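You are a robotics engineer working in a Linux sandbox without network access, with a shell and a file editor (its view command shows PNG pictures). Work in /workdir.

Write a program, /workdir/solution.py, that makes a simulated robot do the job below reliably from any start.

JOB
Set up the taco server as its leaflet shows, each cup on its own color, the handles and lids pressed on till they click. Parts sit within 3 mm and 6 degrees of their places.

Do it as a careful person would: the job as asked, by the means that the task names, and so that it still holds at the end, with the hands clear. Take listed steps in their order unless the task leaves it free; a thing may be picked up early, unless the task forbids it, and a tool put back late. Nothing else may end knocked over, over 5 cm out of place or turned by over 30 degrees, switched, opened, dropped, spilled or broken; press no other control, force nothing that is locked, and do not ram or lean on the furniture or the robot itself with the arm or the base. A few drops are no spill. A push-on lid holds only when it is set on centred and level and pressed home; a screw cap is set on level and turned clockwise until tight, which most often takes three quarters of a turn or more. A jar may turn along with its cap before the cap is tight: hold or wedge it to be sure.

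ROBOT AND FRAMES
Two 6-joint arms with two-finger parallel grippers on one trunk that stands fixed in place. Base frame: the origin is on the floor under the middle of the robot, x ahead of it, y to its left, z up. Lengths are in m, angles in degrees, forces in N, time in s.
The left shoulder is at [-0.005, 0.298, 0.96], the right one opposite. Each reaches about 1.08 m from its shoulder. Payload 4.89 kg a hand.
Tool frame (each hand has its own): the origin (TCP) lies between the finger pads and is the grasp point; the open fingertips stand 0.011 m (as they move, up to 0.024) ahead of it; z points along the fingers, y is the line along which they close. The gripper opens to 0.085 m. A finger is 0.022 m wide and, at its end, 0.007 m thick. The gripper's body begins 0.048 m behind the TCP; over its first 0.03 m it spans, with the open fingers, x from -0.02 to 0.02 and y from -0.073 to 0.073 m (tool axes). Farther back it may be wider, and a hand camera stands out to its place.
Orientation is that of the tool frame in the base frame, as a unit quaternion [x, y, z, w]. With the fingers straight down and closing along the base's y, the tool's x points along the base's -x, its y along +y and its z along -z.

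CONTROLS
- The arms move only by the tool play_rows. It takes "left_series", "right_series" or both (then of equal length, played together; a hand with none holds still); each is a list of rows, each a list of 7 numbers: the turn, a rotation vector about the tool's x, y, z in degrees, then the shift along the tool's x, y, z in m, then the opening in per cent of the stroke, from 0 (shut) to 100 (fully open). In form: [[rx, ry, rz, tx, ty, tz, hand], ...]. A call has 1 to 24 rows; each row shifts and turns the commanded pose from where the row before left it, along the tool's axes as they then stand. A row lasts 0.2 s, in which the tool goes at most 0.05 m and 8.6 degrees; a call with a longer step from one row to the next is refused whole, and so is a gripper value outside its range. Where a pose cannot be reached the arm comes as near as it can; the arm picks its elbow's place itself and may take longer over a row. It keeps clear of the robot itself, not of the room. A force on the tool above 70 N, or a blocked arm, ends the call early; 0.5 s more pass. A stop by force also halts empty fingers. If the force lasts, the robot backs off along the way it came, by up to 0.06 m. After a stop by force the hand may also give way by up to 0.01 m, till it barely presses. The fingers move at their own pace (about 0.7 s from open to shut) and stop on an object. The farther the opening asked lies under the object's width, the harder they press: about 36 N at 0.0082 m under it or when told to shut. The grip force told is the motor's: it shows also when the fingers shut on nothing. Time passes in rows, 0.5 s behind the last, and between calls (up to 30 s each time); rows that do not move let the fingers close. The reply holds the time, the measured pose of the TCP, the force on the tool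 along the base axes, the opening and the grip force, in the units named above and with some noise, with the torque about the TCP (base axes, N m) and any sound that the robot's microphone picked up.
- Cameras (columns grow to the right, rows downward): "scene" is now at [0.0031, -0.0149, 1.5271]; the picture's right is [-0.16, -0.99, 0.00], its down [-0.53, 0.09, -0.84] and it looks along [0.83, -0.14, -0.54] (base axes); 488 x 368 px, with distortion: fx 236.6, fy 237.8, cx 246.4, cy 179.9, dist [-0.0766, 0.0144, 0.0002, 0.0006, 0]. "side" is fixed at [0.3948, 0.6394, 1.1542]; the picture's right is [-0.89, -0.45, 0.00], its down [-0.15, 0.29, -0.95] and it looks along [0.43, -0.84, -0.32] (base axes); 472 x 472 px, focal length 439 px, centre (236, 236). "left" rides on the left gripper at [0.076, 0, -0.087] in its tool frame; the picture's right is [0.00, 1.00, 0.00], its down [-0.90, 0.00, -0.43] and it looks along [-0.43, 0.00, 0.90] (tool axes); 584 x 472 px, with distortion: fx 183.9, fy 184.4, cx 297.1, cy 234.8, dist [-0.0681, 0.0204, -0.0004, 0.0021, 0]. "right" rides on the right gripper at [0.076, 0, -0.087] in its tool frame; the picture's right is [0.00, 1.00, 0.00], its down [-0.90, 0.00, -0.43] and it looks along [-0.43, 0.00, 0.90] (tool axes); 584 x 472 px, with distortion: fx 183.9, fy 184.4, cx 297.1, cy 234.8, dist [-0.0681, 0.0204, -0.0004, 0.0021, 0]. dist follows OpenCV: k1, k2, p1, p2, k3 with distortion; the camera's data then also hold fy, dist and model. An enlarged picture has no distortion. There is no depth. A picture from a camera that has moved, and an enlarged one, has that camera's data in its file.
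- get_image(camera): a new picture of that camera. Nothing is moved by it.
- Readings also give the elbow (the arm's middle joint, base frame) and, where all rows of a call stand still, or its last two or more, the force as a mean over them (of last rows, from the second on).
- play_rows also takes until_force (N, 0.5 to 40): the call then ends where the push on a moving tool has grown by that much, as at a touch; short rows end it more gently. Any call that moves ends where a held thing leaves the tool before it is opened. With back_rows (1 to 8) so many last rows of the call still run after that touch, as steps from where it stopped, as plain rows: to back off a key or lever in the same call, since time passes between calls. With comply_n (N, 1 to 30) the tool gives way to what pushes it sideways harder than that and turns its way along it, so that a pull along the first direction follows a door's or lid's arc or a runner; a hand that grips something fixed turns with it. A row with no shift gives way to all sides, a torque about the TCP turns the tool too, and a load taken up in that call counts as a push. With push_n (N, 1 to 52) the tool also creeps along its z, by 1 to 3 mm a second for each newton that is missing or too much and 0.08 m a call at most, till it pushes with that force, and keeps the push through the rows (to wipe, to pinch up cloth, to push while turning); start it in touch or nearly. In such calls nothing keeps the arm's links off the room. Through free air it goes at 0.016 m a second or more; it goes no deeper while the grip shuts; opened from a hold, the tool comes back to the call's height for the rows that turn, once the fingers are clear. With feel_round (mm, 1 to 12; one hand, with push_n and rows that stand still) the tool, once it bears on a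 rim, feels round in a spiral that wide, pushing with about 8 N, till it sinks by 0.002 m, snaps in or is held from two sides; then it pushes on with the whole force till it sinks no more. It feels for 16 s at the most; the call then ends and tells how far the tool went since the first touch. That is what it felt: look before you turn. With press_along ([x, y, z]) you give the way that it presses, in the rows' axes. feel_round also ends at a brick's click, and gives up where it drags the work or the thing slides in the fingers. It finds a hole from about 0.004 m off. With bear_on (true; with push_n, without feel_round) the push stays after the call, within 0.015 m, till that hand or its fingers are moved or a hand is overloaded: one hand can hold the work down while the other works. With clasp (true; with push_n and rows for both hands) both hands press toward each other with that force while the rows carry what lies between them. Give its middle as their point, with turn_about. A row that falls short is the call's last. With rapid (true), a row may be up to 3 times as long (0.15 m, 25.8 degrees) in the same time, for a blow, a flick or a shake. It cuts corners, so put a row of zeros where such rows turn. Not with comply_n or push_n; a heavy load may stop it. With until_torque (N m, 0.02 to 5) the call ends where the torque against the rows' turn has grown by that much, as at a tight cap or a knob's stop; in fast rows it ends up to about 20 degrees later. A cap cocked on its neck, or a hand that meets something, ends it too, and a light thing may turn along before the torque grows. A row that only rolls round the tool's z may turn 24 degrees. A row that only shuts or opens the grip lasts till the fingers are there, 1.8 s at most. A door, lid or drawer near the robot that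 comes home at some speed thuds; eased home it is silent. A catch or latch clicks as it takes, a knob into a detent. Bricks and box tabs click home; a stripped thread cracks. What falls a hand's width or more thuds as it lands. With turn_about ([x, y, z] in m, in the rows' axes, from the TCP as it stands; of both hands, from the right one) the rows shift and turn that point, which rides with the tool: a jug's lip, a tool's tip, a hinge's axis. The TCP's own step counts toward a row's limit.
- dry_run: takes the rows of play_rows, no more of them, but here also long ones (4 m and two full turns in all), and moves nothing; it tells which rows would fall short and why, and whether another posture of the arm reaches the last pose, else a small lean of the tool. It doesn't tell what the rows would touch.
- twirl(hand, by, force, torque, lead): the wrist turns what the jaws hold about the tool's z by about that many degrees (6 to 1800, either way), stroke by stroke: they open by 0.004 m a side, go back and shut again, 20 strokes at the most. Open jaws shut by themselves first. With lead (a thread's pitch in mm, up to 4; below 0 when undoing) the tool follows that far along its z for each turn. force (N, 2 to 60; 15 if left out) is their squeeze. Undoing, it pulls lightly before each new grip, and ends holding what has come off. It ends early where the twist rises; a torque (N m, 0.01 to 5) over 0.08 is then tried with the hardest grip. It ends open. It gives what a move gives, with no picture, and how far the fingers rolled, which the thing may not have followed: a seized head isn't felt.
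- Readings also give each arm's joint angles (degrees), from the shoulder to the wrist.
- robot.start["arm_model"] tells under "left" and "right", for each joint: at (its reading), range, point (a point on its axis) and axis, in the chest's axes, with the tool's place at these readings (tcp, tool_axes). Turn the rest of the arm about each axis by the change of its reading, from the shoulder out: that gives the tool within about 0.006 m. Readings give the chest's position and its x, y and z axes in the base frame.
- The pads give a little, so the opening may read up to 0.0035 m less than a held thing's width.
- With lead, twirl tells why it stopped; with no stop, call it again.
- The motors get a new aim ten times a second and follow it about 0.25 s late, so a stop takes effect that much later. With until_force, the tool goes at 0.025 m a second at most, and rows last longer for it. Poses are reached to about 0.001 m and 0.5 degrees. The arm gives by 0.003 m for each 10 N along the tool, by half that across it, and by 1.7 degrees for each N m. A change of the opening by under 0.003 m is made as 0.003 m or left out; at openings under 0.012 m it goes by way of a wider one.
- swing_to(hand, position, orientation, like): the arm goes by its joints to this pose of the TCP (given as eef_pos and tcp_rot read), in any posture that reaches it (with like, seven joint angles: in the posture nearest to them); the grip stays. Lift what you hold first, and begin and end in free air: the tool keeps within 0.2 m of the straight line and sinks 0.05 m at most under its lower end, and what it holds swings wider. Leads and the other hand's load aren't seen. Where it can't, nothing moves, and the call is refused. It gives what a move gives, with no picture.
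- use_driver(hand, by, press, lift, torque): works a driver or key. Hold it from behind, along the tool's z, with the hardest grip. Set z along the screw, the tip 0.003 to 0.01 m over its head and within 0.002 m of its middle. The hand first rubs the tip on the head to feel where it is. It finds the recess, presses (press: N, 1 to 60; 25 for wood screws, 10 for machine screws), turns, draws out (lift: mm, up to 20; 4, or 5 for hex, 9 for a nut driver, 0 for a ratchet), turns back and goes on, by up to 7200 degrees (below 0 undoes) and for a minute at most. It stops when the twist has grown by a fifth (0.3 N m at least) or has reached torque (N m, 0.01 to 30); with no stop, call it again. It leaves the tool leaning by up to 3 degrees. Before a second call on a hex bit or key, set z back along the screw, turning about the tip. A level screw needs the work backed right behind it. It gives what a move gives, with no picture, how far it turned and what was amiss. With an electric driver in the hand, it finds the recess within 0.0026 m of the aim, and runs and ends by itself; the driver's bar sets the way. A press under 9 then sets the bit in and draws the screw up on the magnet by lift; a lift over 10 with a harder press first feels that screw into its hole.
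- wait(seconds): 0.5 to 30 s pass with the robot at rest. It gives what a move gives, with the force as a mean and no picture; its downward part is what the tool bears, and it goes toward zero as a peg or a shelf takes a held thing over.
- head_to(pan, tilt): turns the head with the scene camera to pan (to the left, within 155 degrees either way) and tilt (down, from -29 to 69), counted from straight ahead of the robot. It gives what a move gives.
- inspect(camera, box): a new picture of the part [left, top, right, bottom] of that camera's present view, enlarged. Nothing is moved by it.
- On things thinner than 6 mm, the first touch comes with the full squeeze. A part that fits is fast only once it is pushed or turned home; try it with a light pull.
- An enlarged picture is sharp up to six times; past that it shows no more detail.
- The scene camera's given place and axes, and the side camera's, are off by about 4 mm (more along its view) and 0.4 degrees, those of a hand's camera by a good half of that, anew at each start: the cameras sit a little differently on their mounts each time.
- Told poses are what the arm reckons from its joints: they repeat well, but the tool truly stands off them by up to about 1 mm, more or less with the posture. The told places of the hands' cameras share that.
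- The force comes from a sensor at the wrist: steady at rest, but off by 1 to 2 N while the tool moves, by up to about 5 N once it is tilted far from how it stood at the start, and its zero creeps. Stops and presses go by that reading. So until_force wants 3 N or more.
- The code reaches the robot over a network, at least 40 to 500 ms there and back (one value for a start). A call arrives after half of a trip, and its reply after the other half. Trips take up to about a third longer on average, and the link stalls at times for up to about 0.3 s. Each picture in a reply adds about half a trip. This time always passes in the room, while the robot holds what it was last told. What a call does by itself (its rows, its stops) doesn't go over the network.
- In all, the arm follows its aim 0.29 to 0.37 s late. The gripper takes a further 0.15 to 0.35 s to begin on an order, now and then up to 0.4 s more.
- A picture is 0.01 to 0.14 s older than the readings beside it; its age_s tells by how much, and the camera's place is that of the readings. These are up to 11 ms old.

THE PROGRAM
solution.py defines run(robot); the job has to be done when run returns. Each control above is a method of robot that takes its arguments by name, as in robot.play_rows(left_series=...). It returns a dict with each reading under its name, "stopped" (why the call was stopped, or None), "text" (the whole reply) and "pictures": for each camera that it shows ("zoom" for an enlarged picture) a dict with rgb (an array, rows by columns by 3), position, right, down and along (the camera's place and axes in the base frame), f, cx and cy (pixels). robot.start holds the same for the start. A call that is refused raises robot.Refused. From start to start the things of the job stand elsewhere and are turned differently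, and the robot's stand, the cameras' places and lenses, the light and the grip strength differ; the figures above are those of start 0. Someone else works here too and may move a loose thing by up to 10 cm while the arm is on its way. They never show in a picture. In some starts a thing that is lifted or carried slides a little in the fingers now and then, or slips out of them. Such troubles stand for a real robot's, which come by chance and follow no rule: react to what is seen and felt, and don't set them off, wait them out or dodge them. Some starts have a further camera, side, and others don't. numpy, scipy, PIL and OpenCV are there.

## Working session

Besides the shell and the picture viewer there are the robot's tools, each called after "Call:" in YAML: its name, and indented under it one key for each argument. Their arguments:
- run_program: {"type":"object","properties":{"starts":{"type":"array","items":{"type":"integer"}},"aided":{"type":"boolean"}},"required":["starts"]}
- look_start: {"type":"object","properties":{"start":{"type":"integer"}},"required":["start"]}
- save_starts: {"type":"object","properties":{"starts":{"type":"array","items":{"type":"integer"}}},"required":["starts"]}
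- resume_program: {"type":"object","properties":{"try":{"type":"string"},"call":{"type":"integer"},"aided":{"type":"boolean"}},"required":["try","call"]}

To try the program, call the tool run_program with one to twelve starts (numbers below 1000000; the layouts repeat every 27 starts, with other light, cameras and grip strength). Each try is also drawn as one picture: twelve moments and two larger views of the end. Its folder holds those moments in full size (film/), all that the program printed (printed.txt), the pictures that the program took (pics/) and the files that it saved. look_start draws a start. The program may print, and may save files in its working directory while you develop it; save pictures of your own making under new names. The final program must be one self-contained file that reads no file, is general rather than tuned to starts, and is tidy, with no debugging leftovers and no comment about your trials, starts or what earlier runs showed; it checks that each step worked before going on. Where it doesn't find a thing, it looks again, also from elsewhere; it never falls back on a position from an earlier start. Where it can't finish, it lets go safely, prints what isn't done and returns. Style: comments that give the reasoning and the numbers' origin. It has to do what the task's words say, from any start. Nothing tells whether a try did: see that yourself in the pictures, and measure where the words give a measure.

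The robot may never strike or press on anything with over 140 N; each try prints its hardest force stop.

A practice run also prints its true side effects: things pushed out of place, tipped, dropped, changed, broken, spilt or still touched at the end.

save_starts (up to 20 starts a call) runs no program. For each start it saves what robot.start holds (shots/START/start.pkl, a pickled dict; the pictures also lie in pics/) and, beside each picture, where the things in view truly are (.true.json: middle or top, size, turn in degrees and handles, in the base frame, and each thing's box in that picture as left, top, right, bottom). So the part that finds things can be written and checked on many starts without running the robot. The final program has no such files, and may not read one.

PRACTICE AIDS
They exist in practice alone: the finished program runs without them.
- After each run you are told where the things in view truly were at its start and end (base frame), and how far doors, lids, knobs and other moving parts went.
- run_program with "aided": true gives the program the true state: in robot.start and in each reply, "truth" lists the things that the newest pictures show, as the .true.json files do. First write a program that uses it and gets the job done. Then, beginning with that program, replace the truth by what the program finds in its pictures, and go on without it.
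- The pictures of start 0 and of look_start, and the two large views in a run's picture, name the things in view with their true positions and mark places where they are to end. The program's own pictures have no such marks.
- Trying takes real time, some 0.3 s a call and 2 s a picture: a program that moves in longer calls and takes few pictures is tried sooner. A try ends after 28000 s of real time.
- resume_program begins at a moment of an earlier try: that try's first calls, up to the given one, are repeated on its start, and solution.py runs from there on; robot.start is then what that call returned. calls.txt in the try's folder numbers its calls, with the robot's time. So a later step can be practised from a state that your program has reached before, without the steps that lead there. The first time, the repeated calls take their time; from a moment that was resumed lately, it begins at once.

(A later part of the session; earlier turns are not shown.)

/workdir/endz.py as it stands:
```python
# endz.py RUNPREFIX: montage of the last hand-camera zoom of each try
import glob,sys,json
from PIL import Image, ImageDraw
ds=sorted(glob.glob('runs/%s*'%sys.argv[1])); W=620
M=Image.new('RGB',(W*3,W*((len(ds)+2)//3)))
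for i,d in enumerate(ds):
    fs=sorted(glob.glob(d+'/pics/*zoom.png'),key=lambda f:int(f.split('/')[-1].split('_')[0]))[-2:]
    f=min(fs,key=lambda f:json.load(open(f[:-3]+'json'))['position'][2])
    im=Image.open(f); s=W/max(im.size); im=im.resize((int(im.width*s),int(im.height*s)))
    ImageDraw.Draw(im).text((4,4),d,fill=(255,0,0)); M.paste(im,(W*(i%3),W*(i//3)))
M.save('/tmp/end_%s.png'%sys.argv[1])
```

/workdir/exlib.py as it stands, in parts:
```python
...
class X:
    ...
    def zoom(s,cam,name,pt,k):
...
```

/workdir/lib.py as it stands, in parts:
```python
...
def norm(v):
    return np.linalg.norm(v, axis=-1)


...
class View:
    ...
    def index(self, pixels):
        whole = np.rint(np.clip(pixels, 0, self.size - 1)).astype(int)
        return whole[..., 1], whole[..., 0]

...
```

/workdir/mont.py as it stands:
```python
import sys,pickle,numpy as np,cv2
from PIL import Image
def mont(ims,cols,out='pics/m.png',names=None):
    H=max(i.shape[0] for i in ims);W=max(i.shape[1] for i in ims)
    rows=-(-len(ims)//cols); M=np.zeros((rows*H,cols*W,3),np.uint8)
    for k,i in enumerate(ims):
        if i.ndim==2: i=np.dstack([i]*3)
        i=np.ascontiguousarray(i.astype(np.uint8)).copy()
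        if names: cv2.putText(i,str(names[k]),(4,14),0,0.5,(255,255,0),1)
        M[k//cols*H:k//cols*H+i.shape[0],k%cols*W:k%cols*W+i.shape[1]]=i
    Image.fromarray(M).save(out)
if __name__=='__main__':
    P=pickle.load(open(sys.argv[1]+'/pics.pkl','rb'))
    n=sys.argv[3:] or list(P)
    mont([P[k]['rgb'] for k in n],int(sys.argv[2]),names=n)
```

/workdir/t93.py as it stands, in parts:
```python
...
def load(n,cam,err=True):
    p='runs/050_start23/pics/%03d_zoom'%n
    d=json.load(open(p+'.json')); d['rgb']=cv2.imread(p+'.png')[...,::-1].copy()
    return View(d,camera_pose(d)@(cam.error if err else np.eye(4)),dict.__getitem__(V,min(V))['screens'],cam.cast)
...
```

View /tmp/end_065.png

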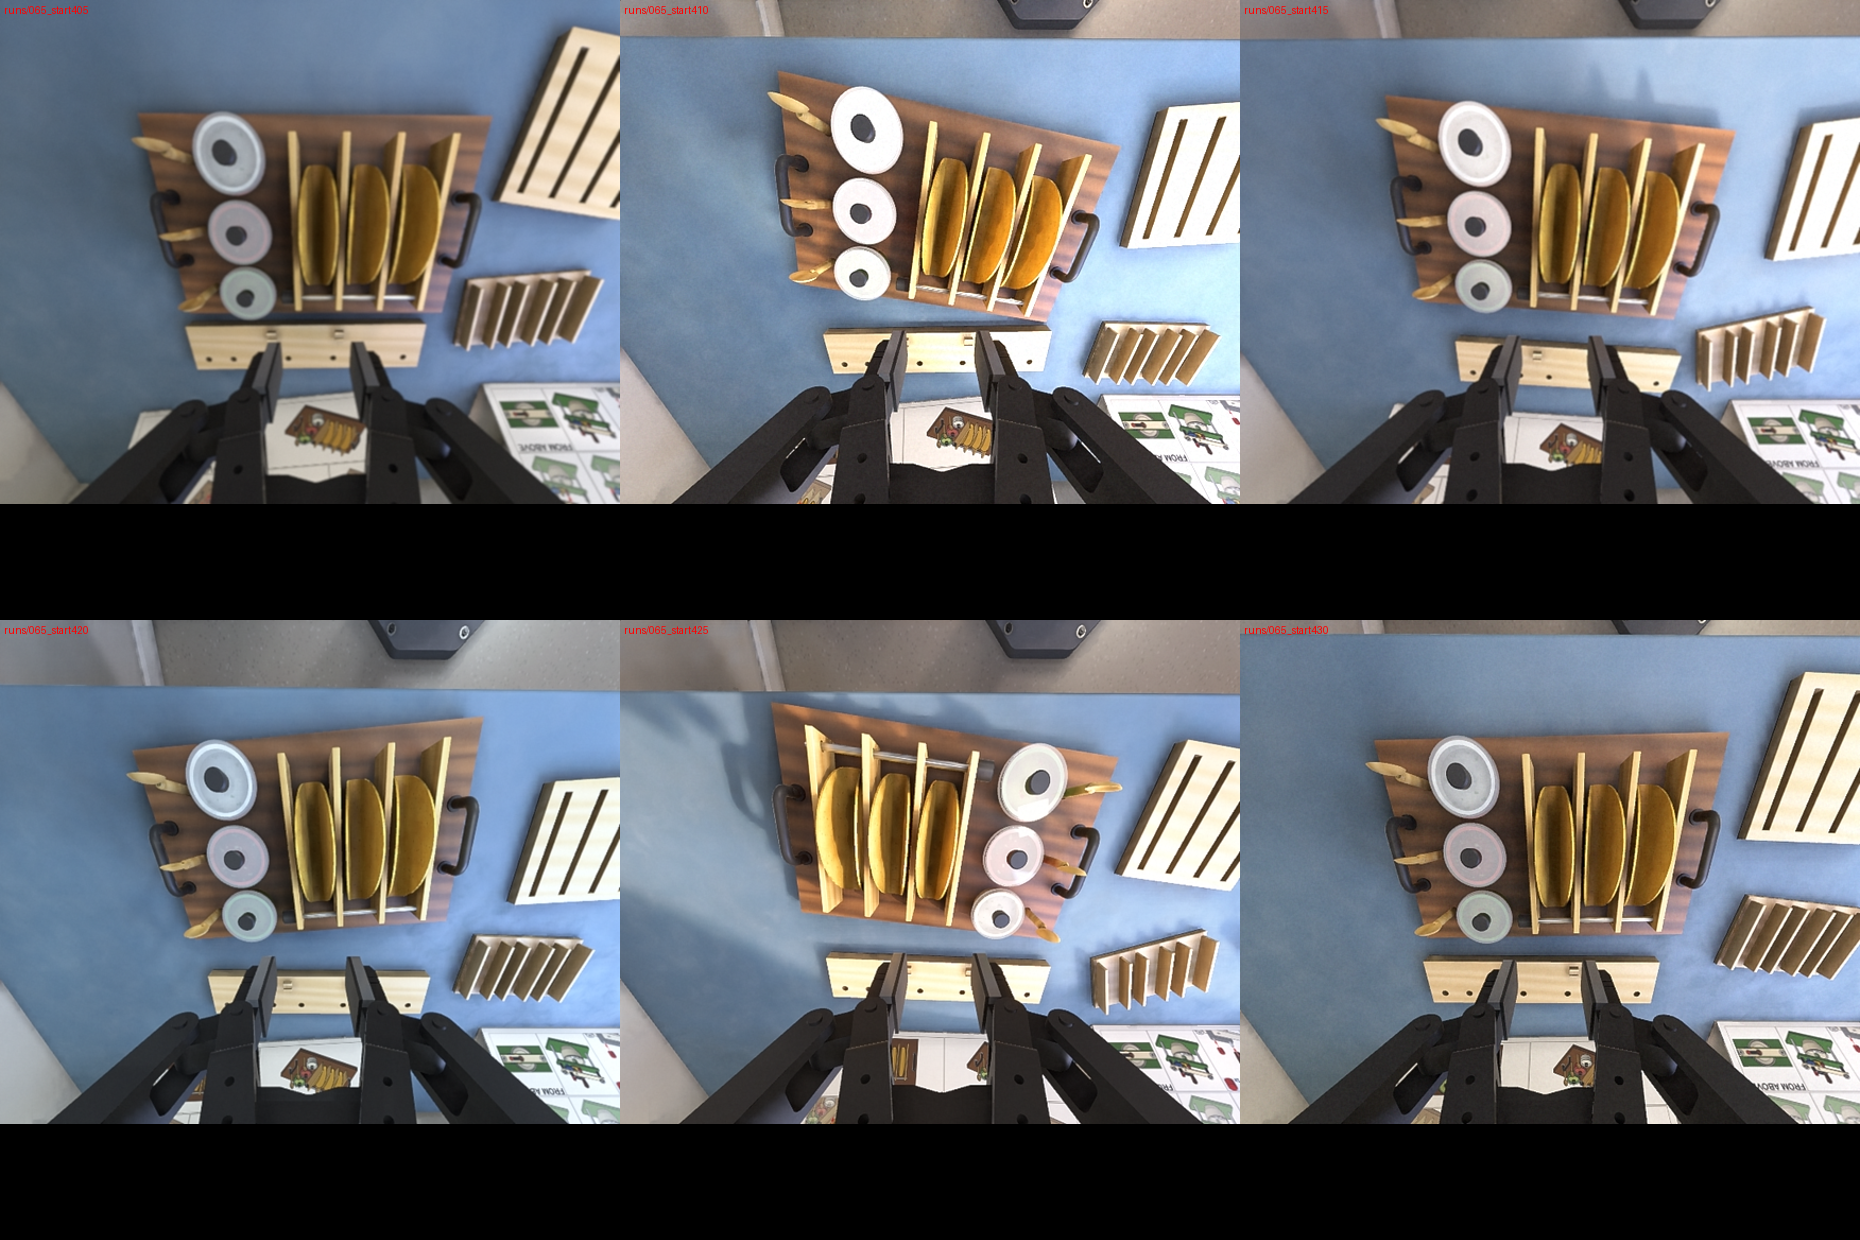

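Call:
run_program:
  starts: [433,438,443,448,453,458]

```text
start 433: the program ran to its end; ended at 930 s after 472 calls; force stops 0; side effects: none; picture: runs/066_start433/film.png
truly, at the start (base frame, m): taco server base middle [0.742, -0.315, 0.75], turned -91.0 degrees; rack divider middle [0.685, 0.028, 0.77], turned -78.0 degrees; rack divider middle [0.693, -0.007, 0.77], turned -78.0 degrees; rack divider middle [0.7, -0.043, 0.77], turned -78.0 degrees; rack divider middle [0.707, -0.078, 0.77], turned -78.0 degrees; taco shell middle [0.912, 0.079, 0.767], turned -99.0 degrees; taco shell middle [0.907, -0.054, 0.775], turned -85.0 degrees; taco shell middle [0.912, -0.107, 0.775], turned -85.0 degrees; tie rod middle [0.895, -0.36, 0.766], turned 177.0 degrees; guacamole cup middle [0.742, -0.655, 0.759], turned 15.0 degrees; dip spoon middle [0.933, -0.422, 0.79], turned -93.0 degrees; salsa cup middle [1.106, -0.611, 0.759], turned -35.0 degrees; dip spoon middle [0.931, -0.457, 0.79], turned -93.0 degrees; sour cream cup middle [1.05, -0.735, 0.759], turned 152.0 degrees; dip spoon middle [0.929, -0.492, 0.79], turned -93.0 degrees; carrying handle middle [0.941, -0.247, 0.771], turned -3.0 degrees
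truly, at the end (base frame, m): taco server base middle [0.742, -0.315, 0.75], turned -91.0 degrees; rack divider middle [0.742, -0.335, 0.776], turned -91.0 degrees; rack divider middle [0.742, -0.291, 0.776], turned -90.0 degrees; rack divider middle [0.742, -0.247, 0.776], turned -91.0 degrees; rack divider middle [0.743, -0.203, 0.776], turned -91.0 degrees; taco shell middle [0.742, -0.224, 0.787], turned -91.0 degrees; taco shell middle [0.742, -0.312, 0.787], turned -90.0 degrees; taco shell middle [0.742, -0.268, 0.787], turned -91.0 degrees; tie rod middle [0.811, -0.274, 0.785], turned 179.0 degrees; guacamole cup middle [0.805, -0.392, 0.77], turned 1.0 degrees; dip spoon middle [0.676, -0.434, 0.791], turned -91.0 degrees; salsa cup middle [0.741, -0.391, 0.77], turned -23.0 degrees; dip spoon middle [0.741, -0.435, 0.791], turned -91.0 degrees; sour cream cup middle [0.677, -0.39, 0.77], turned -168.0 degrees; dip spoon middle [0.804, -0.435, 0.791], turned -91.0 degrees; carrying handle middle [0.74, -0.463, 0.774], turned -91.0 degrees
Trying again: the lid is not where it was.
The taco server is set up.

start 438: the program ran to its end; ended at 917 s after 468 calls; force stops 0; side effects: none; picture: runs/066_start438/film.png
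truly, at the start (base frame, m): taco server base middle [0.741, -0.327, 0.75], turned -94.0 degrees; rack divider middle [0.667, -0.001, 0.77], turned -83.0 degrees; rack divider middle [0.671, -0.036, 0.77], turned -83.0 degrees; rack divider middle [0.675, -0.072, 0.77], turned -83.0 degrees; rack divider middle [0.68, -0.108, 0.77], turned -83.0 degrees; taco shell middle [0.839, 0.002, 0.775], turned -60.0 degrees; taco shell middle [0.931, 0.082, 0.767], turned -89.0 degrees; taco shell middle [0.893, -0.091, 0.775], turned -60.0 degrees; tie rod middle [0.888, -0.332, 0.766], turned -179.0 degrees; guacamole cup middle [0.645, -0.589, 0.759], turned -171.0 degrees; dip spoon middle [0.929, -0.392, 0.79], turned -89.0 degrees; salsa cup middle [0.986, -0.553, 0.759], turned -151.0 degrees; dip spoon middle [0.929, -0.427, 0.79], turned -89.0 degrees; sour cream cup middle [0.747, -0.558, 0.759], turned 82.0 degrees; dip spoon middle [0.93, -0.462, 0.79], turned -89.0 degrees; carrying handle middle [0.926, -0.217, 0.771], turned 1.0 degrees
truly, at the end (base frame, m): taco server base middle [0.741, -0.327, 0.75], turned -94.0 degrees; rack divider middle [0.739, -0.346, 0.776], turned -94.0 degrees; rack divider middle [0.742, -0.303, 0.776], turned -94.0 degrees; rack divider middle [0.745, -0.259, 0.776], turned -94.0 degrees; rack divider middle [0.748, -0.215, 0.776], turned -94.0 degrees; taco shell middle [0.744, -0.281, 0.787], turned -94.0 degrees; taco shell middle [0.747, -0.236, 0.787], turned -94.0 degrees; taco shell middle [0.74, -0.324, 0.787], turned -94.0 degrees; tie rod middle [0.812, -0.289, 0.785], turned 176.0 degrees; guacamole cup middle [0.8, -0.407, 0.77], turned -120.0 degrees; dip spoon middle [0.669, -0.442, 0.791], turned -94.0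 degrees; salsa cup middle [0.737, -0.403, 0.77], turned -152.0 degrees; dip spoon middle [0.733, -0.447, 0.791], turned -94.0 degrees; sour cream cup middle [0.673, -0.398, 0.77], turned 90.0 degrees; dip spoon middle [0.797, -0.451, 0.791], turned -94.0 degrees; carrying handle middle [0.751, -0.179, 0.774], turned -94.0 degrees
Trying again: the jaws missed the lid.
The taco server is set up.

start 443: the program ran to its end; ended at 1120 s after 540 calls; force stops 0; side effects: none; picture: runs/066_start443/film.png
truly, at the start (base frame, m): taco server base middle [0.763, -0.368, 0.75], turned -86.0 degrees; rack divider middle [0.723, -0.042, 0.77], turned -104.0 degrees; rack divider middle [0.715, -0.077, 0.77], turned -104.0 degrees; rack divider middle [0.706, -0.112, 0.77], turned -104.0 degrees; rack divider middle [0.697, -0.147, 0.77], turned -104.0 degrees; taco shell middle [0.973, 0.008, 0.767], turned -175.0 degrees; taco shell middle [0.881, -0.096, 0.775], turned -82.0 degrees; taco shell middle [0.889, -0.149, 0.775], turned -82.0 degrees; tie rod middle [0.908, -0.39, 0.766], turned -180.0 degrees; guacamole cup middle [0.787, -0.593, 0.759], turned -88.0 degrees; dip spoon middle [0.948, -0.45, 0.79], turned -90.0 degrees; salsa cup middle [0.96, -0.593, 0.759], turned -7.0 degrees; dip spoon middle [0.948, -0.485, 0.79], turned -90.0 degrees; sour cream cup middle [1.068, -0.669, 0.759], turned 134.0 degrees; dip spoon middle [0.948, -0.52, 0.79], turned -90.0 degrees; carrying handle middle [0.976, -0.232, 0.747], turned 30.0 degrees
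truly, at the end (base frame, m): taco server base middle [0.763, -0.368, 0.75], turned -86.0 degrees; rack divider middle [0.765, -0.388, 0.776], turned -86.0 degrees; rack divider middle [0.762, -0.344, 0.776], turned -86.0 degrees; rack divider middle [0.759, -0.3, 0.776], turned -86.0 degrees; rack divider middle [0.756, -0.256, 0.776], turned -86.0 degrees; taco shell middle [0.76, -0.322, 0.787], turned 94.0 degrees; taco shell middle [0.757, -0.278, 0.787], turned -86.0 degrees; taco shell middle [0.763, -0.366, 0.787], turned -86.0 degrees; tie rod middle [0.829, -0.321, 0.785], turned -176.0 degrees; guacamole cup middle [0.833, -0.439, 0.77], turned -103.0 degrees; dip spoon middle [0.835, -0.483, 0.791], turned -86.0 degrees; salsa cup middle [0.769, -0.444, 0.77], turned 10.0 degrees; dip spoon middle [0.772, -0.487, 0.791], turned -86.0 degrees; sour cream cup middle [0.705, -0.448, 0.77], turned 147.0 degrees; dip spoon middle [0.708, -0.491, 0.791], turned -86.0 degrees; carrying handle middle [0.773, -0.515, 0.774], turned 94.0 degrees
Trying again: the lid is not where it was.
The taco server is set up.

start 448: the program ran to its end; ended at 992 s after 506 calls; force stops 0; side effects: none; picture: runs/066_start448/film.png
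truly, at the start (base frame, m): taco server base middle [0.721, -0.338, 0.75], turned -87.0 degrees; rack divider middle [0.693, -0.023, 0.77], turned -85.0 degrees; rack divider middle [0.696, -0.059, 0.77], turned -85.0 degrees; rack divider middle [0.699, -0.095, 0.77], turned -85.0 degrees; rack divider middle [0.702, -0.131, 0.77], turned -85.0 degrees; taco shell middle [0.879, 0.044, 0.775], turned -78.0 degrees; taco shell middle [0.89, -0.009, 0.775], turned -78.0 degrees; taco shell middle [0.689, 0.069, 0.767], turned -103.0 degrees; tie rod middle [0.908, -0.34, 0.766], turned -180.0 degrees; guacamole cup middle [0.943, -0.683, 0.759], turned -87.0 degrees; dip spoon middle [0.948, -0.4, 0.79], turned -90.0 degrees; salsa cup middle [0.846, -0.568, 0.759], turned -178.0 degrees; dip spoon middle [0.948, -0.435, 0.79], turned -90.0 degrees; sour cream cup middle [0.686, -0.564, 0.759], turned -10.0 degrees; dip spoon middle [0.948, -0.47, 0.79], turned -90.0 degrees; carrying handle middle [0.948, -0.225, 0.771], turned 0.0 degrees
truly, at the end (base frame, m): taco server base middle [0.716, -0.339, 0.75], turned -89.0 degrees; rack divider middle [0.717, -0.358, 0.776], turned -89.0 degrees; rack divider middle [0.716, -0.314, 0.776], turned -89.0 degrees; rack divider middle [0.715, -0.27, 0.776], turned -88.0 degrees; rack divider middle [0.713, -0.227, 0.776], turned -89.0 degrees; taco shell middle [0.714, -0.249, 0.787], turned -89.0 degrees; taco shell middle [0.716, -0.336, 0.787], turned -89.0 degrees; taco shell middle [0.715, -0.293, 0.787], turned -88.0 degrees; tie rod middle [0.784, -0.295, 0.785], turned -178.0 degrees; guacamole cup middle [0.782, -0.413, 0.77], turned -105.0 degrees; dip spoon middle [0.72, -0.458, 0.791], turned -88.0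 degrees; salsa cup middle [0.719, -0.414, 0.77], turned -169.0 degrees; dip spoon middle [0.784, -0.457, 0.791], turned -89.0 degrees; sour cream cup middle [0.654, -0.416, 0.77], turned 0.0 degrees; dip spoon middle [0.655, -0.46, 0.791], turned -89.0 degrees; carrying handle middle [0.713, -0.191, 0.774], turned -89.0 degrees
Trying again: the base is not where it was.
The taco server is set up.

start 453: the program ran to its end; ended at 854 s after 450 calls; force stops 0; side effects: none; picture: runs/066_start453/film.png
truly, at the start (base frame, m): taco server base middle [0.753, -0.273, 0.75], turned -91.0 degrees; rack divider middle [0.725, 0.043, 0.77], turned -96.0 degrees; rack divider middle [0.721, 0.007, 0.77], turned -96.0 degrees; rack divider middle [0.717, -0.029, 0.77], turned -96.0 degrees; rack divider middle [0.713, -0.065, 0.77], turned -96.0 degrees; taco shell middle [0.937, 0.104, 0.767], turned 42.0 degrees; taco shell middle [0.881, 0.011, 0.775], turned -93.0 degrees; taco shell middle [0.878, -0.043, 0.775], turned -93.0 degrees; tie rod middle [0.906, -0.28, 0.766], turned -176.0 degrees; guacamole cup middle [0.794, -0.516, 0.759], turned 101.0 degrees; dip spoon middle [0.951, -0.337, 0.79], turned -86.0 degrees; salsa cup middle [0.917, -0.494, 0.759], turned -119.0 degrees; dip spoon middle [0.953, -0.372, 0.79], turned -86.0 degrees; sour cream cup middle [0.813, -0.651, 0.759], turned -16.0 degrees; dip spoon middle [0.955, -0.406, 0.79], turned -86.0 degrees; carrying handle middle [0.939, -0.162, 0.771], turned 4.0 degrees
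truly, at the end (base frame, m): taco server base middle [0.753, -0.273, 0.75], turned -91.0 degrees; rack divider middle [0.753, -0.292, 0.776], turned -91.0 degrees; rack divider middle [0.753, -0.249, 0.776], turned -91.0 degrees; rack divider middle [0.754, -0.205, 0.776], turned -91.0 degrees; rack divider middle [0.755, -0.161, 0.776], turned -91.0 degrees; taco shell middle [0.755, -0.183, 0.787], turned 89.0 degrees; taco shell middle [0.753, -0.271, 0.787], turned -91.0 degrees; taco shell middle [0.754, -0.226, 0.787], turned -91.0 degrees; tie rod middle [0.823, -0.232, 0.785], turned 179.0 degrees; guacamole cup middle [0.816, -0.35, 0.77], turned 145.0 degrees; dip spoon middle [0.815, -0.394, 0.791], turned -91.0 degrees; salsa cup middle [0.752, -0.349, 0.77], turned -107.0 degrees; dip spoon middle [0.751, -0.393, 0.791], turned -91.0 degrees; sour cream cup middle [0.688, -0.348, 0.77], turned 35.0 degrees; dip spoon middle [0.687, -0.391, 0.791], turned -90.0 degrees; carrying handle middle [0.756, -0.125, 0.774], turned -91.0 degrees
The taco server is set up.

start 458: the program ran to its end; ended at 996 s after 520 calls; force stops 0; side effects: none; picture: runs/066_start458/film.png
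truly, at the start (base frame, m): taco server base middle [0.755, -0.284, 0.75], turned -86.0 degrees; rack divider middle [0.707, 0.067, 0.77], turned -91.0 degrees; rack divider middle [0.706, 0.031, 0.77], turned -91.0 degrees; rack divider middle [0.706, -0.005, 0.77], turned -91.0 degrees; rack divider middle [0.705, -0.041, 0.77], turned -91.0 degrees; taco shell middle [0.907, 0.08, 0.775], turned -91.0 degrees; taco shell middle [0.895, 0.024, 0.775], turned -91.0 degrees; taco shell middle [0.904, -0.028, 0.775], turned -91.0 degrees; tie rod middle [0.903, -0.273, 0.766], turned -179.0 degrees; guacamole cup middle [0.642, -0.54, 0.759], turned -104.0 degrees; dip spoon middle [0.944, -0.333, 0.79], turned -89.0 degrees; salsa cup middle [0.941, -0.504, 0.759], turned 68.0 degrees; dip spoon middle [0.945, -0.368, 0.79], turned -89.0 degrees; sour cream cup middle [0.73, -0.509, 0.759], turned -73.0 degrees; dip spoon middle [0.945, -0.403, 0.79], turned -89.0 degrees; carrying handle middle [0.942, -0.158, 0.771], turned 1.0 degrees
truly, at the end (base frame, m): taco server base middle [0.754, -0.284, 0.75], turned -86.0 degrees; rack divider middle [0.755, -0.304, 0.776], turned -86.0 degrees; rack divider middle [0.753, -0.26, 0.776], turned -86.0 degrees; rack divider middle [0.75, -0.216, 0.776], turned -86.0 degrees; rack divider middle [0.747, -0.172, 0.776], turned -86.0 degrees; taco shell middle [0.754, -0.281, 0.787], turned -86.0 degrees; taco shell middle [0.747, -0.194, 0.787], turned -86.0 degrees; taco shell middle [0.752, -0.237, 0.787], turned -86.0 degrees; tie rod middle [0.82, -0.237, 0.785], turned -176.0 degrees; guacamole cup middle [0.824, -0.356, 0.77], turned -117.0 degrees; dip spoon middle [0.699, -0.408, 0.791], turned -86.0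 degrees; salsa cup middle [0.76, -0.36, 0.77], turned 73.0 degrees; dip spoon middle [0.763, -0.403, 0.791], turned -86.0 degrees; sour cream cup middle [0.696, -0.364, 0.77], turned -57.0 degrees; dip spoon middle [0.826, -0.399, 0.791], turned -86.0 degrees; carrying handle middle [0.745, -0.136, 0.774], turned -87.0 degrees
Trying again: stopped in row 5 (right hand): the held thing left the tool; the commanded pose is now the measured one.
Trying again: stopped in row 9 (right hand): the held thing left the tool; the commanded pose is now the measured one.
The taco server is set up.
```

```bash
cd /workdir && python3 endz.py 066; ls runs/066_start448/; head -3 runs/066_start448/calls.txt; ls runs/066_start448/pics/*.png | wc -l
```

```text
calls.txt
film
film.png
pics
printed.txt
solution.py
1 3.4 s play_rows
2 5.9 s play_rows
3 7.1 s head_to
177
```

View /tmp/end_066.png

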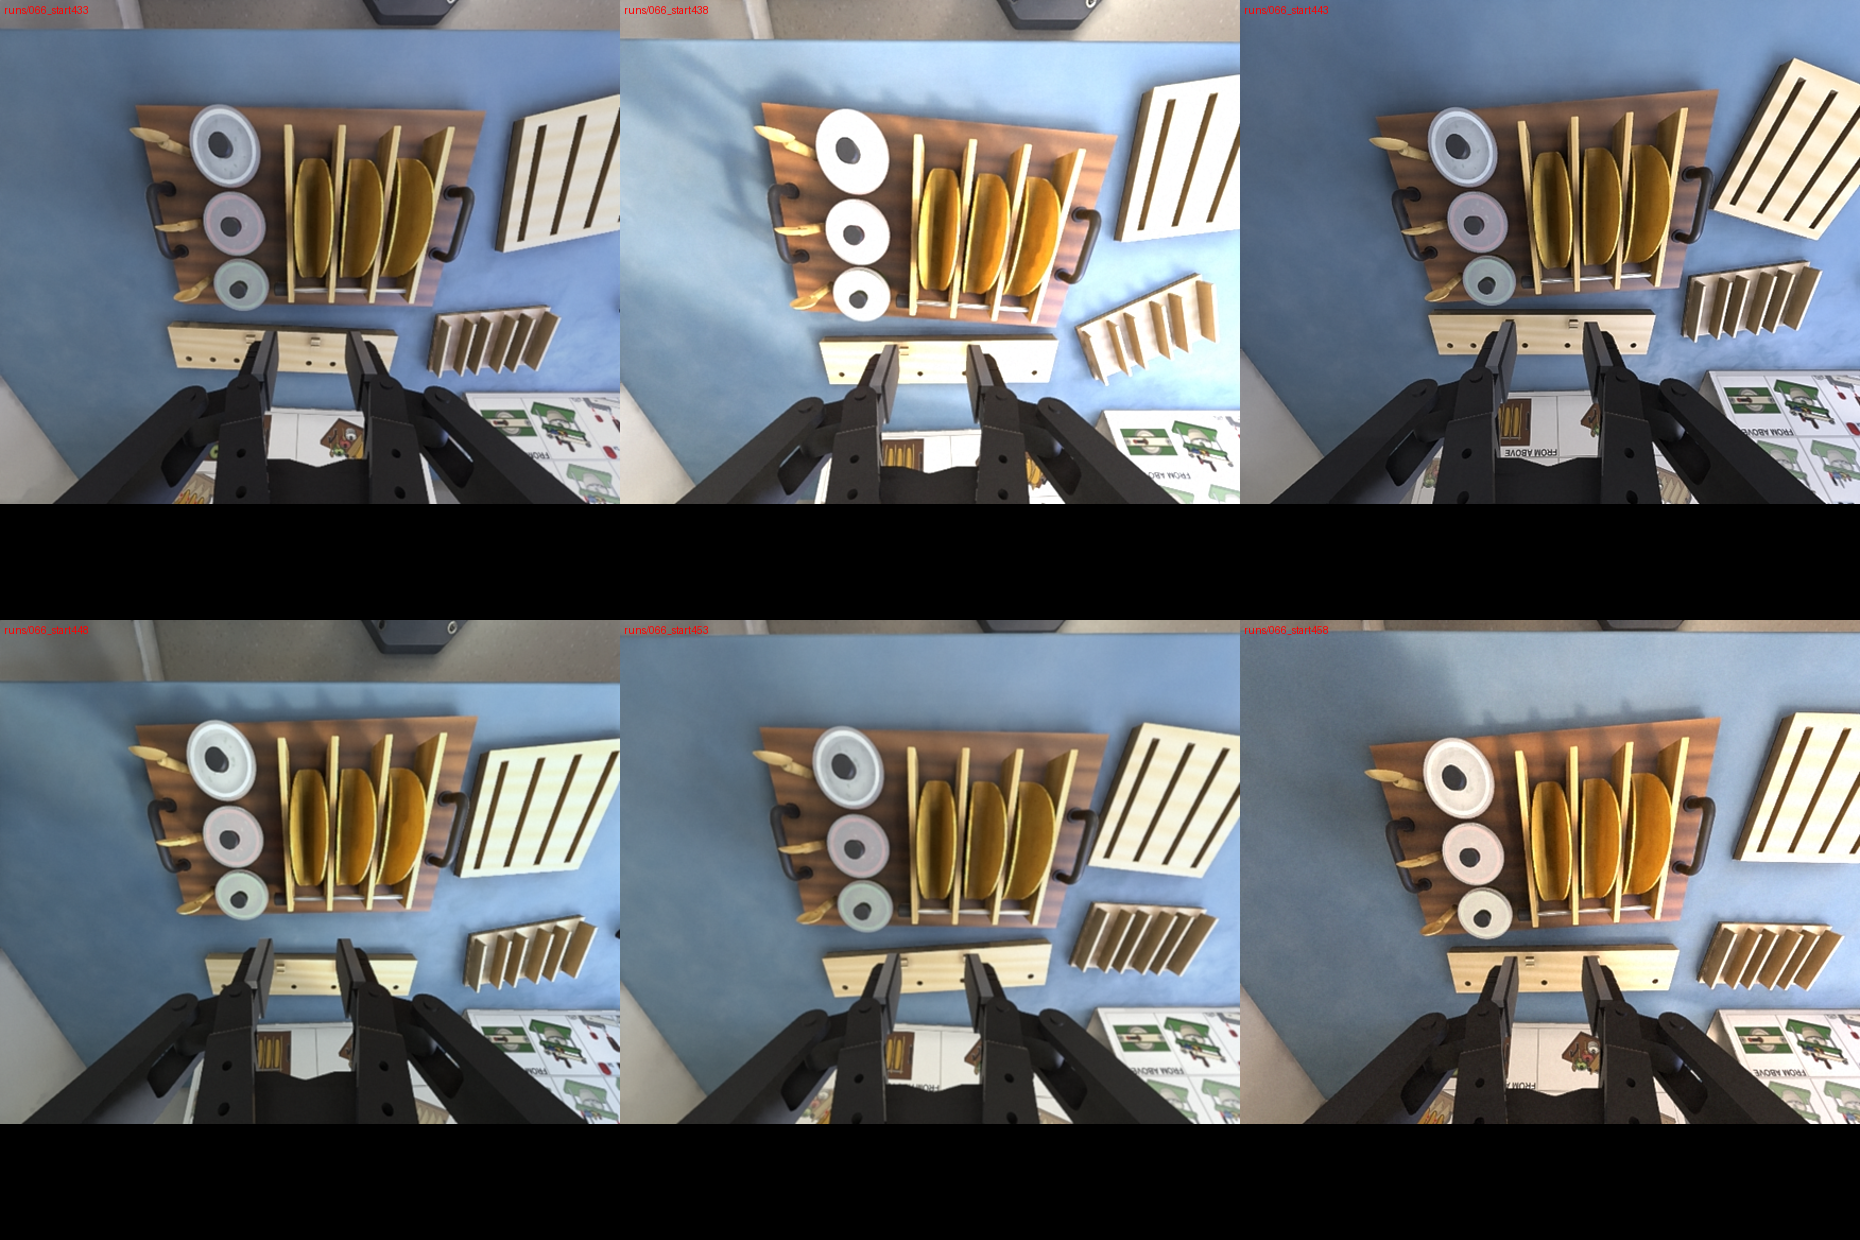

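```bash
cd /workdir && cat > t111.py <<'EOF'
import numpy as np
# end positions (mm) from the replies: base x y yaw; 4 dividers; 3 shells; rod; green, red, white cup; 3 spoons; handle
D={405:"775 -265 -91 775 -285 775 -242 776 -197 777 -153 775 -219 776 -175 776 -264 845 -224 840 -342 776 -341 711 -341 711 -385 774 -385 838 -386 774 -413",
410:"737 -328 -100 733 -347 741 -304 748 -260 755 -217 751 -238 737 -325 744 -282 812 -297 788 -414 725 -402 662 -391 717 -446 654 -435 780 -457 761 -182",
415:"740 -340 -95 738 -359 742 -316 745 -272 749 -228 747 -250 740 -337 744 -294 812 -303 798 -421 734 -416 670 -410 667 -454 730 -459 793 -464 752 -192",
420:"720 -341 -85 718 -317 722 -360 714 -273 711 -229 719 -338 713 -251 716 -294 785 -293 791 -412 727 -416 663 -422 730 -460 793 -455 666 -465 708 -193",
425:"714 -320 83 701 -432 706 -388 711 -344 717 -301 704 -410 715 -323 709 -366 641 -354 661 -237 724 -245 787 -253 793 -209 728 -202 665 -194 697 -467",
430:"755 -316 -89 756 -335 755 -291 754 -247 753 -204 753 -226 755 -314 754 -269 824 -272 822 -390 757 -392 693 -393 694 -437 758 -436 822 -435 752 -168",
433:"742 -315 -91 742 -335 742 -291 742 -247 743 -203 742 -224 742 -312 742 -268 811 -274 805 -392 741 -391 677 -390 676 -434 741 -435 804 -435 740 -463",
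438:"741 -327 -94 739 -346 742 -303 745 -259 748 -215 744 -281 747 -236 740 -324 812 -289 800 -407 737 -403 673 -398 669 -442 733 -447 797 -451 751 -179",
443:"763 -368 -86 765 -388 762 -344 759 -300 756 -256 760 -322 757 -278 763 -366 829 -321 833 -439 769 -444 705 -448 835 -483 772 -487 708 -491 773 -515",
448:"716 -339 -89 717 -358 716 -314 715 -270 713 -227 714 -249 716 -336 715 -293 784 -295 782 -413 719 -414 654 -416 720 -458 784 -457 655 -460 713 -191",
453:"753 -273 -91 753 -292 753 -249 754 -205 755 -161 755 -183 753 -271 754 -226 823 -232 816 -350 752 -349 688 -348 815 -394 751 -393 687 -391 756 -125",
458:"754 -284 -86 755 -304 753 -260 750 -216 747 -172 754 -281 747 -194 752 -237 820 -237 824 -356 760 -360 696 -364 699 -408 763 -403 826 -399 745 -136"}
K=['div']*4+['shell']*3+['rod','g','r','w']+['spoon']*3+['handle']
P={'div':[(x,0) for x in(-112,-68,-24,20)],'shell':[(x,0) for x in(-90,-46,-2)],'rod':[(-42,69)],'g':[(76,64)],'r':[(76,0)],'w':[(76,-64)],'spoon':[(120,y) for y in(-64,0,64)],'handle':[(148,0),(-148,0)]}
for s,t in D.items():
    v=np.array(t.split(),float); p=v[3:].reshape(-1,2)-v[:2]; a=np.radians(v[2]); q=p@np.array([[np.cos(a),-np.sin(a)],[np.sin(a),np.cos(a)]])
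    print(s,'%.1f mm %s'%max((min(np.linalg.norm(x-g) for g in P[k]),k) for x,k in zip(q,K)))
EOF
python3 t111.py
cat > t112.py <<'EOF'
import glob,json,sys,numpy as np
for d in sys.argv[1:]:
    out=[]
    for f in sorted(glob.glob('runs/%s/pics/*zoom.json'%d),key=lambda f:int(f.split('/')[-1].split('_')[0])):
        j=json.load(open(f)); p=j['position']; n=int(f.split('/')[-1].split('_')[0])
        out.append((n,p))
    # stock-takings: 8 head pictures in a row
    h=[p[2]>1.3 for n,p in out]
    print(d,'stock',[out[i][0] for i in range(1,len(h)-7) if all(h[i:i+8]) and not h[i-1]],'low looks',[(n,round(p[0],2),round(p[1],2)) for n,p in out if p[2]<.93 and p[1]<-.47 and 230<n<380])
EOF
python3 t112.py 065_start415 065_start425 066_start433 066_start438 066_start443 066_start448
```

```text
405 2.4 mm spoon
410 2.1 mm shell
415 1.2 mm rod
420 1.3 mm spoon
425 1.6 mm shell
430 1.9 mm g
433 1.9 mm shell
438 1.5 mm shell
443 1.3 mm spoon
448 2.1 mm spoon
453 1.1 mm div
458 1.6 mm shell
065_start415 stock [30] low looks [(239, 0.62, -0.66), (255, 0.67, -0.54), (271, 0.57, -0.54), (290, 0.89, -0.63), (324, 0.9, -0.62), (344, 0.7, -0.64), (365, 0.77, -0.56)]
065_start425 stock [29, 289] low looks [(234, 0.77, -0.52), (250, 0.75, -0.63), (267, 0.66, -0.54), (287, 0.87, -0.62), (320, 0.85, -0.63), (340, 0.9, -0.59), (360, 0.59, -0.63)]
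066_start433 stock [29, 293] low looks [(235, 0.95, -0.62), (251, 0.67, -0.62), (270, 0.61, -0.53), (291, 0.72, -0.52), (325, 0.64, -0.59), (345, 0.81, -0.58)]
066_start438 stock [29] low looks [(232, 0.89, -0.53), (248, 0.58, -0.55), (267, 0.88, -0.63), (289, 0.71, -0.63), (310, 0.78, -0.55), (341, 0.7, -0.57)]
066_start443 stock [29, 306] low looks [(231, 0.93, -0.64), (247, 0.87, -0.55), (263, 0.72, -0.57), (283, 0.82, -0.68), (304, 0.71, -0.65), (337, 0.61, -0.58), (358, 0.65, -0.7)]
066_start448 stock [29, 245] low looks [(291, 0.62, -0.53), (306, 0.77, -0.54), (322, 0.85, -0.63), (341, 0.77, -0.63), (361, 0.87, -0.55)]
```

```bash
cd /workdir && cat > t113.py <<'EOF'
import glob
from mont import *
def ns(d): return sorted(int(f.split('/')[-1].split('_')[0]) for f in glob.glob('runs/%s/pics/*zoom.png'%d))
def im(d,n): return cv2.resize(np.array(Image.open(glob.glob('runs/%s/pics/*%d_zoom.png'%(d,n))[0]).convert('RGB')),(300,240))
L=[]
for d,n in (('065_start415',290),('066_start438',310)):
    k=ns(d); i=k.index(n); L+=[(d,m) for m in k[i:i+3]]
L+=[('065_start425',287),('066_start433',291),('066_start443',304)]
k=ns('066_start448'); i=k.index(245); L+=[('066_start448',m) for m in k[i-9:i]]
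mont([im(*a) for a in L],6,'/tmp/m.png',[a[0][-3:]+':%d'%a[1] for a in L])
EOF
python3 t113.py
```

```text
(no output)
```

View /tmp/m.png

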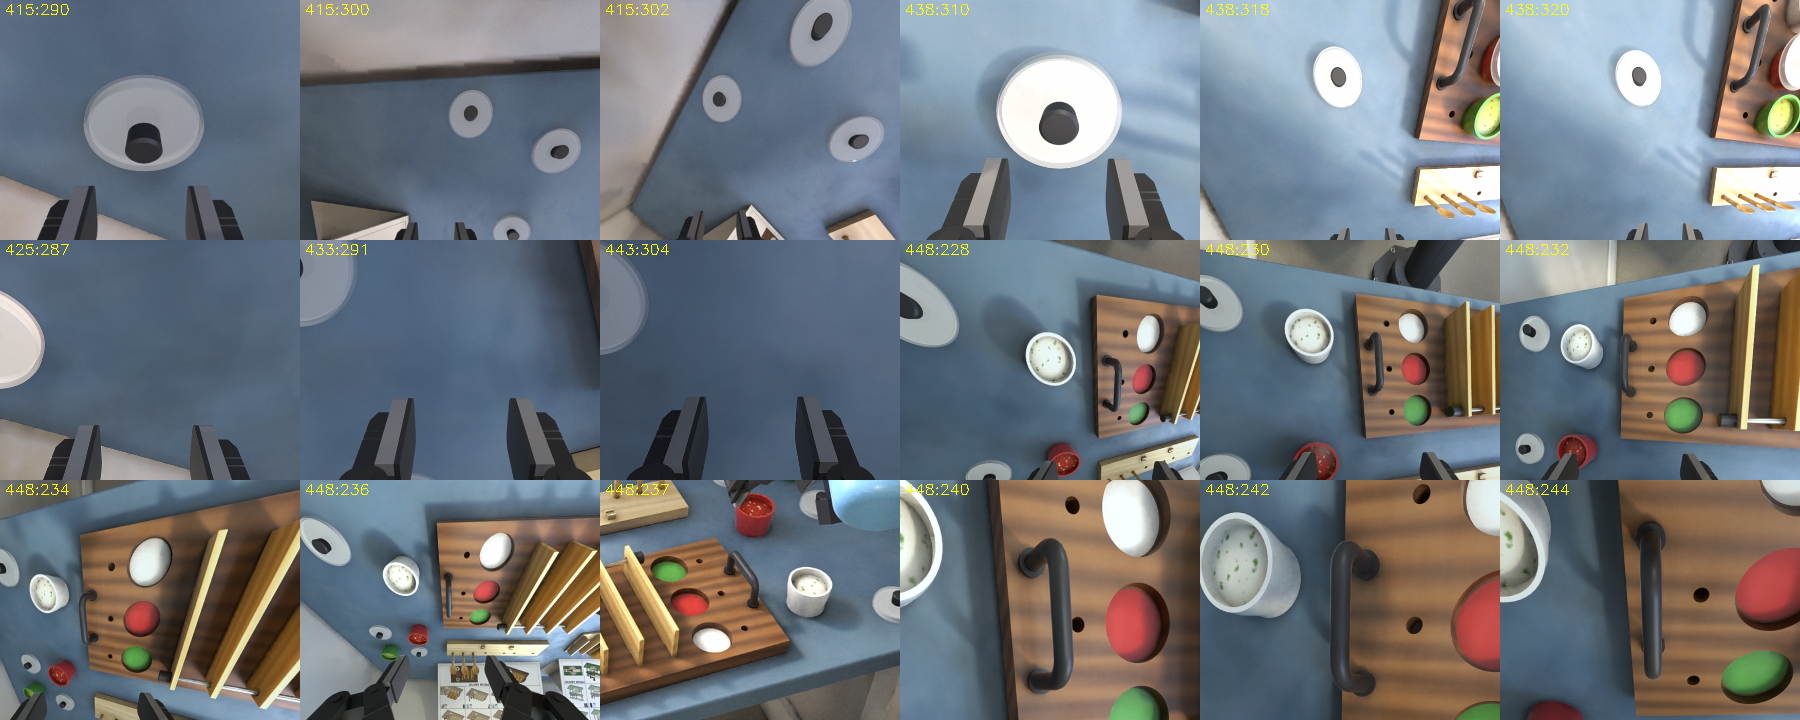

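```bash
cd /workdir && cat > t114.py <<'EOF'
import glob,json
from mont import *
def ns(d): return sorted(int(f.split('/')[-1].split('_')[0]) for f in glob.glob('runs/%s/pics/*zoom.png'%d))
def im(d,n): return cv2.resize(np.array(Image.open(glob.glob('runs/%s/pics/*%d_zoom.png'%(d,n))[0]).convert('RGB')),(440,352))
k=ns('066_start448'); i=k.index(228); L=[('066_start448',m) for m in k[i-8:i]]
mont([im(*a) for a in L],4,'/tmp/m.png',[a[0][-3:]+':%d'%a[1] for a in L])
EOF
python3 t114.py; sed -n 195,228p runs/066_start448/calls.txt | tr '\n' ';'
```

```text
195 421.6 s inspect;196 424.5 s play_rows;197 424.6 s inspect;198 427.1 s play_rows;199 427.3 s inspect;200 429.8 s play_rows;201 429.9 s inspect;202 432.4 s play_rows;203 432.5 s inspect;204 432.7 s inspect;205 442.4 s play_rows;206 442.5 s inspect;207 445.4 s play_rows;208 445.5 s inspect;209 448.4 s play_rows;210 448.5 s inspect;211 448.7 s inspect;212 453.1 s play_rows;213 453.2 s inspect;214 453.9 s inspect;215 454.1 s inspect;216 454.2 s inspect;217 454.4 s inspect;218 454.6 s inspect;219 454.8 s inspect;220 454.9 s inspect;221 455.1 s inspect;222 459.6 s play_rows;223 459.7 s inspect;224 463.0 s play_rows;225 463.1 s inspect;226 466.2 s play_rows;227 466.4 s inspect;228 469.6 s play_rows;
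```

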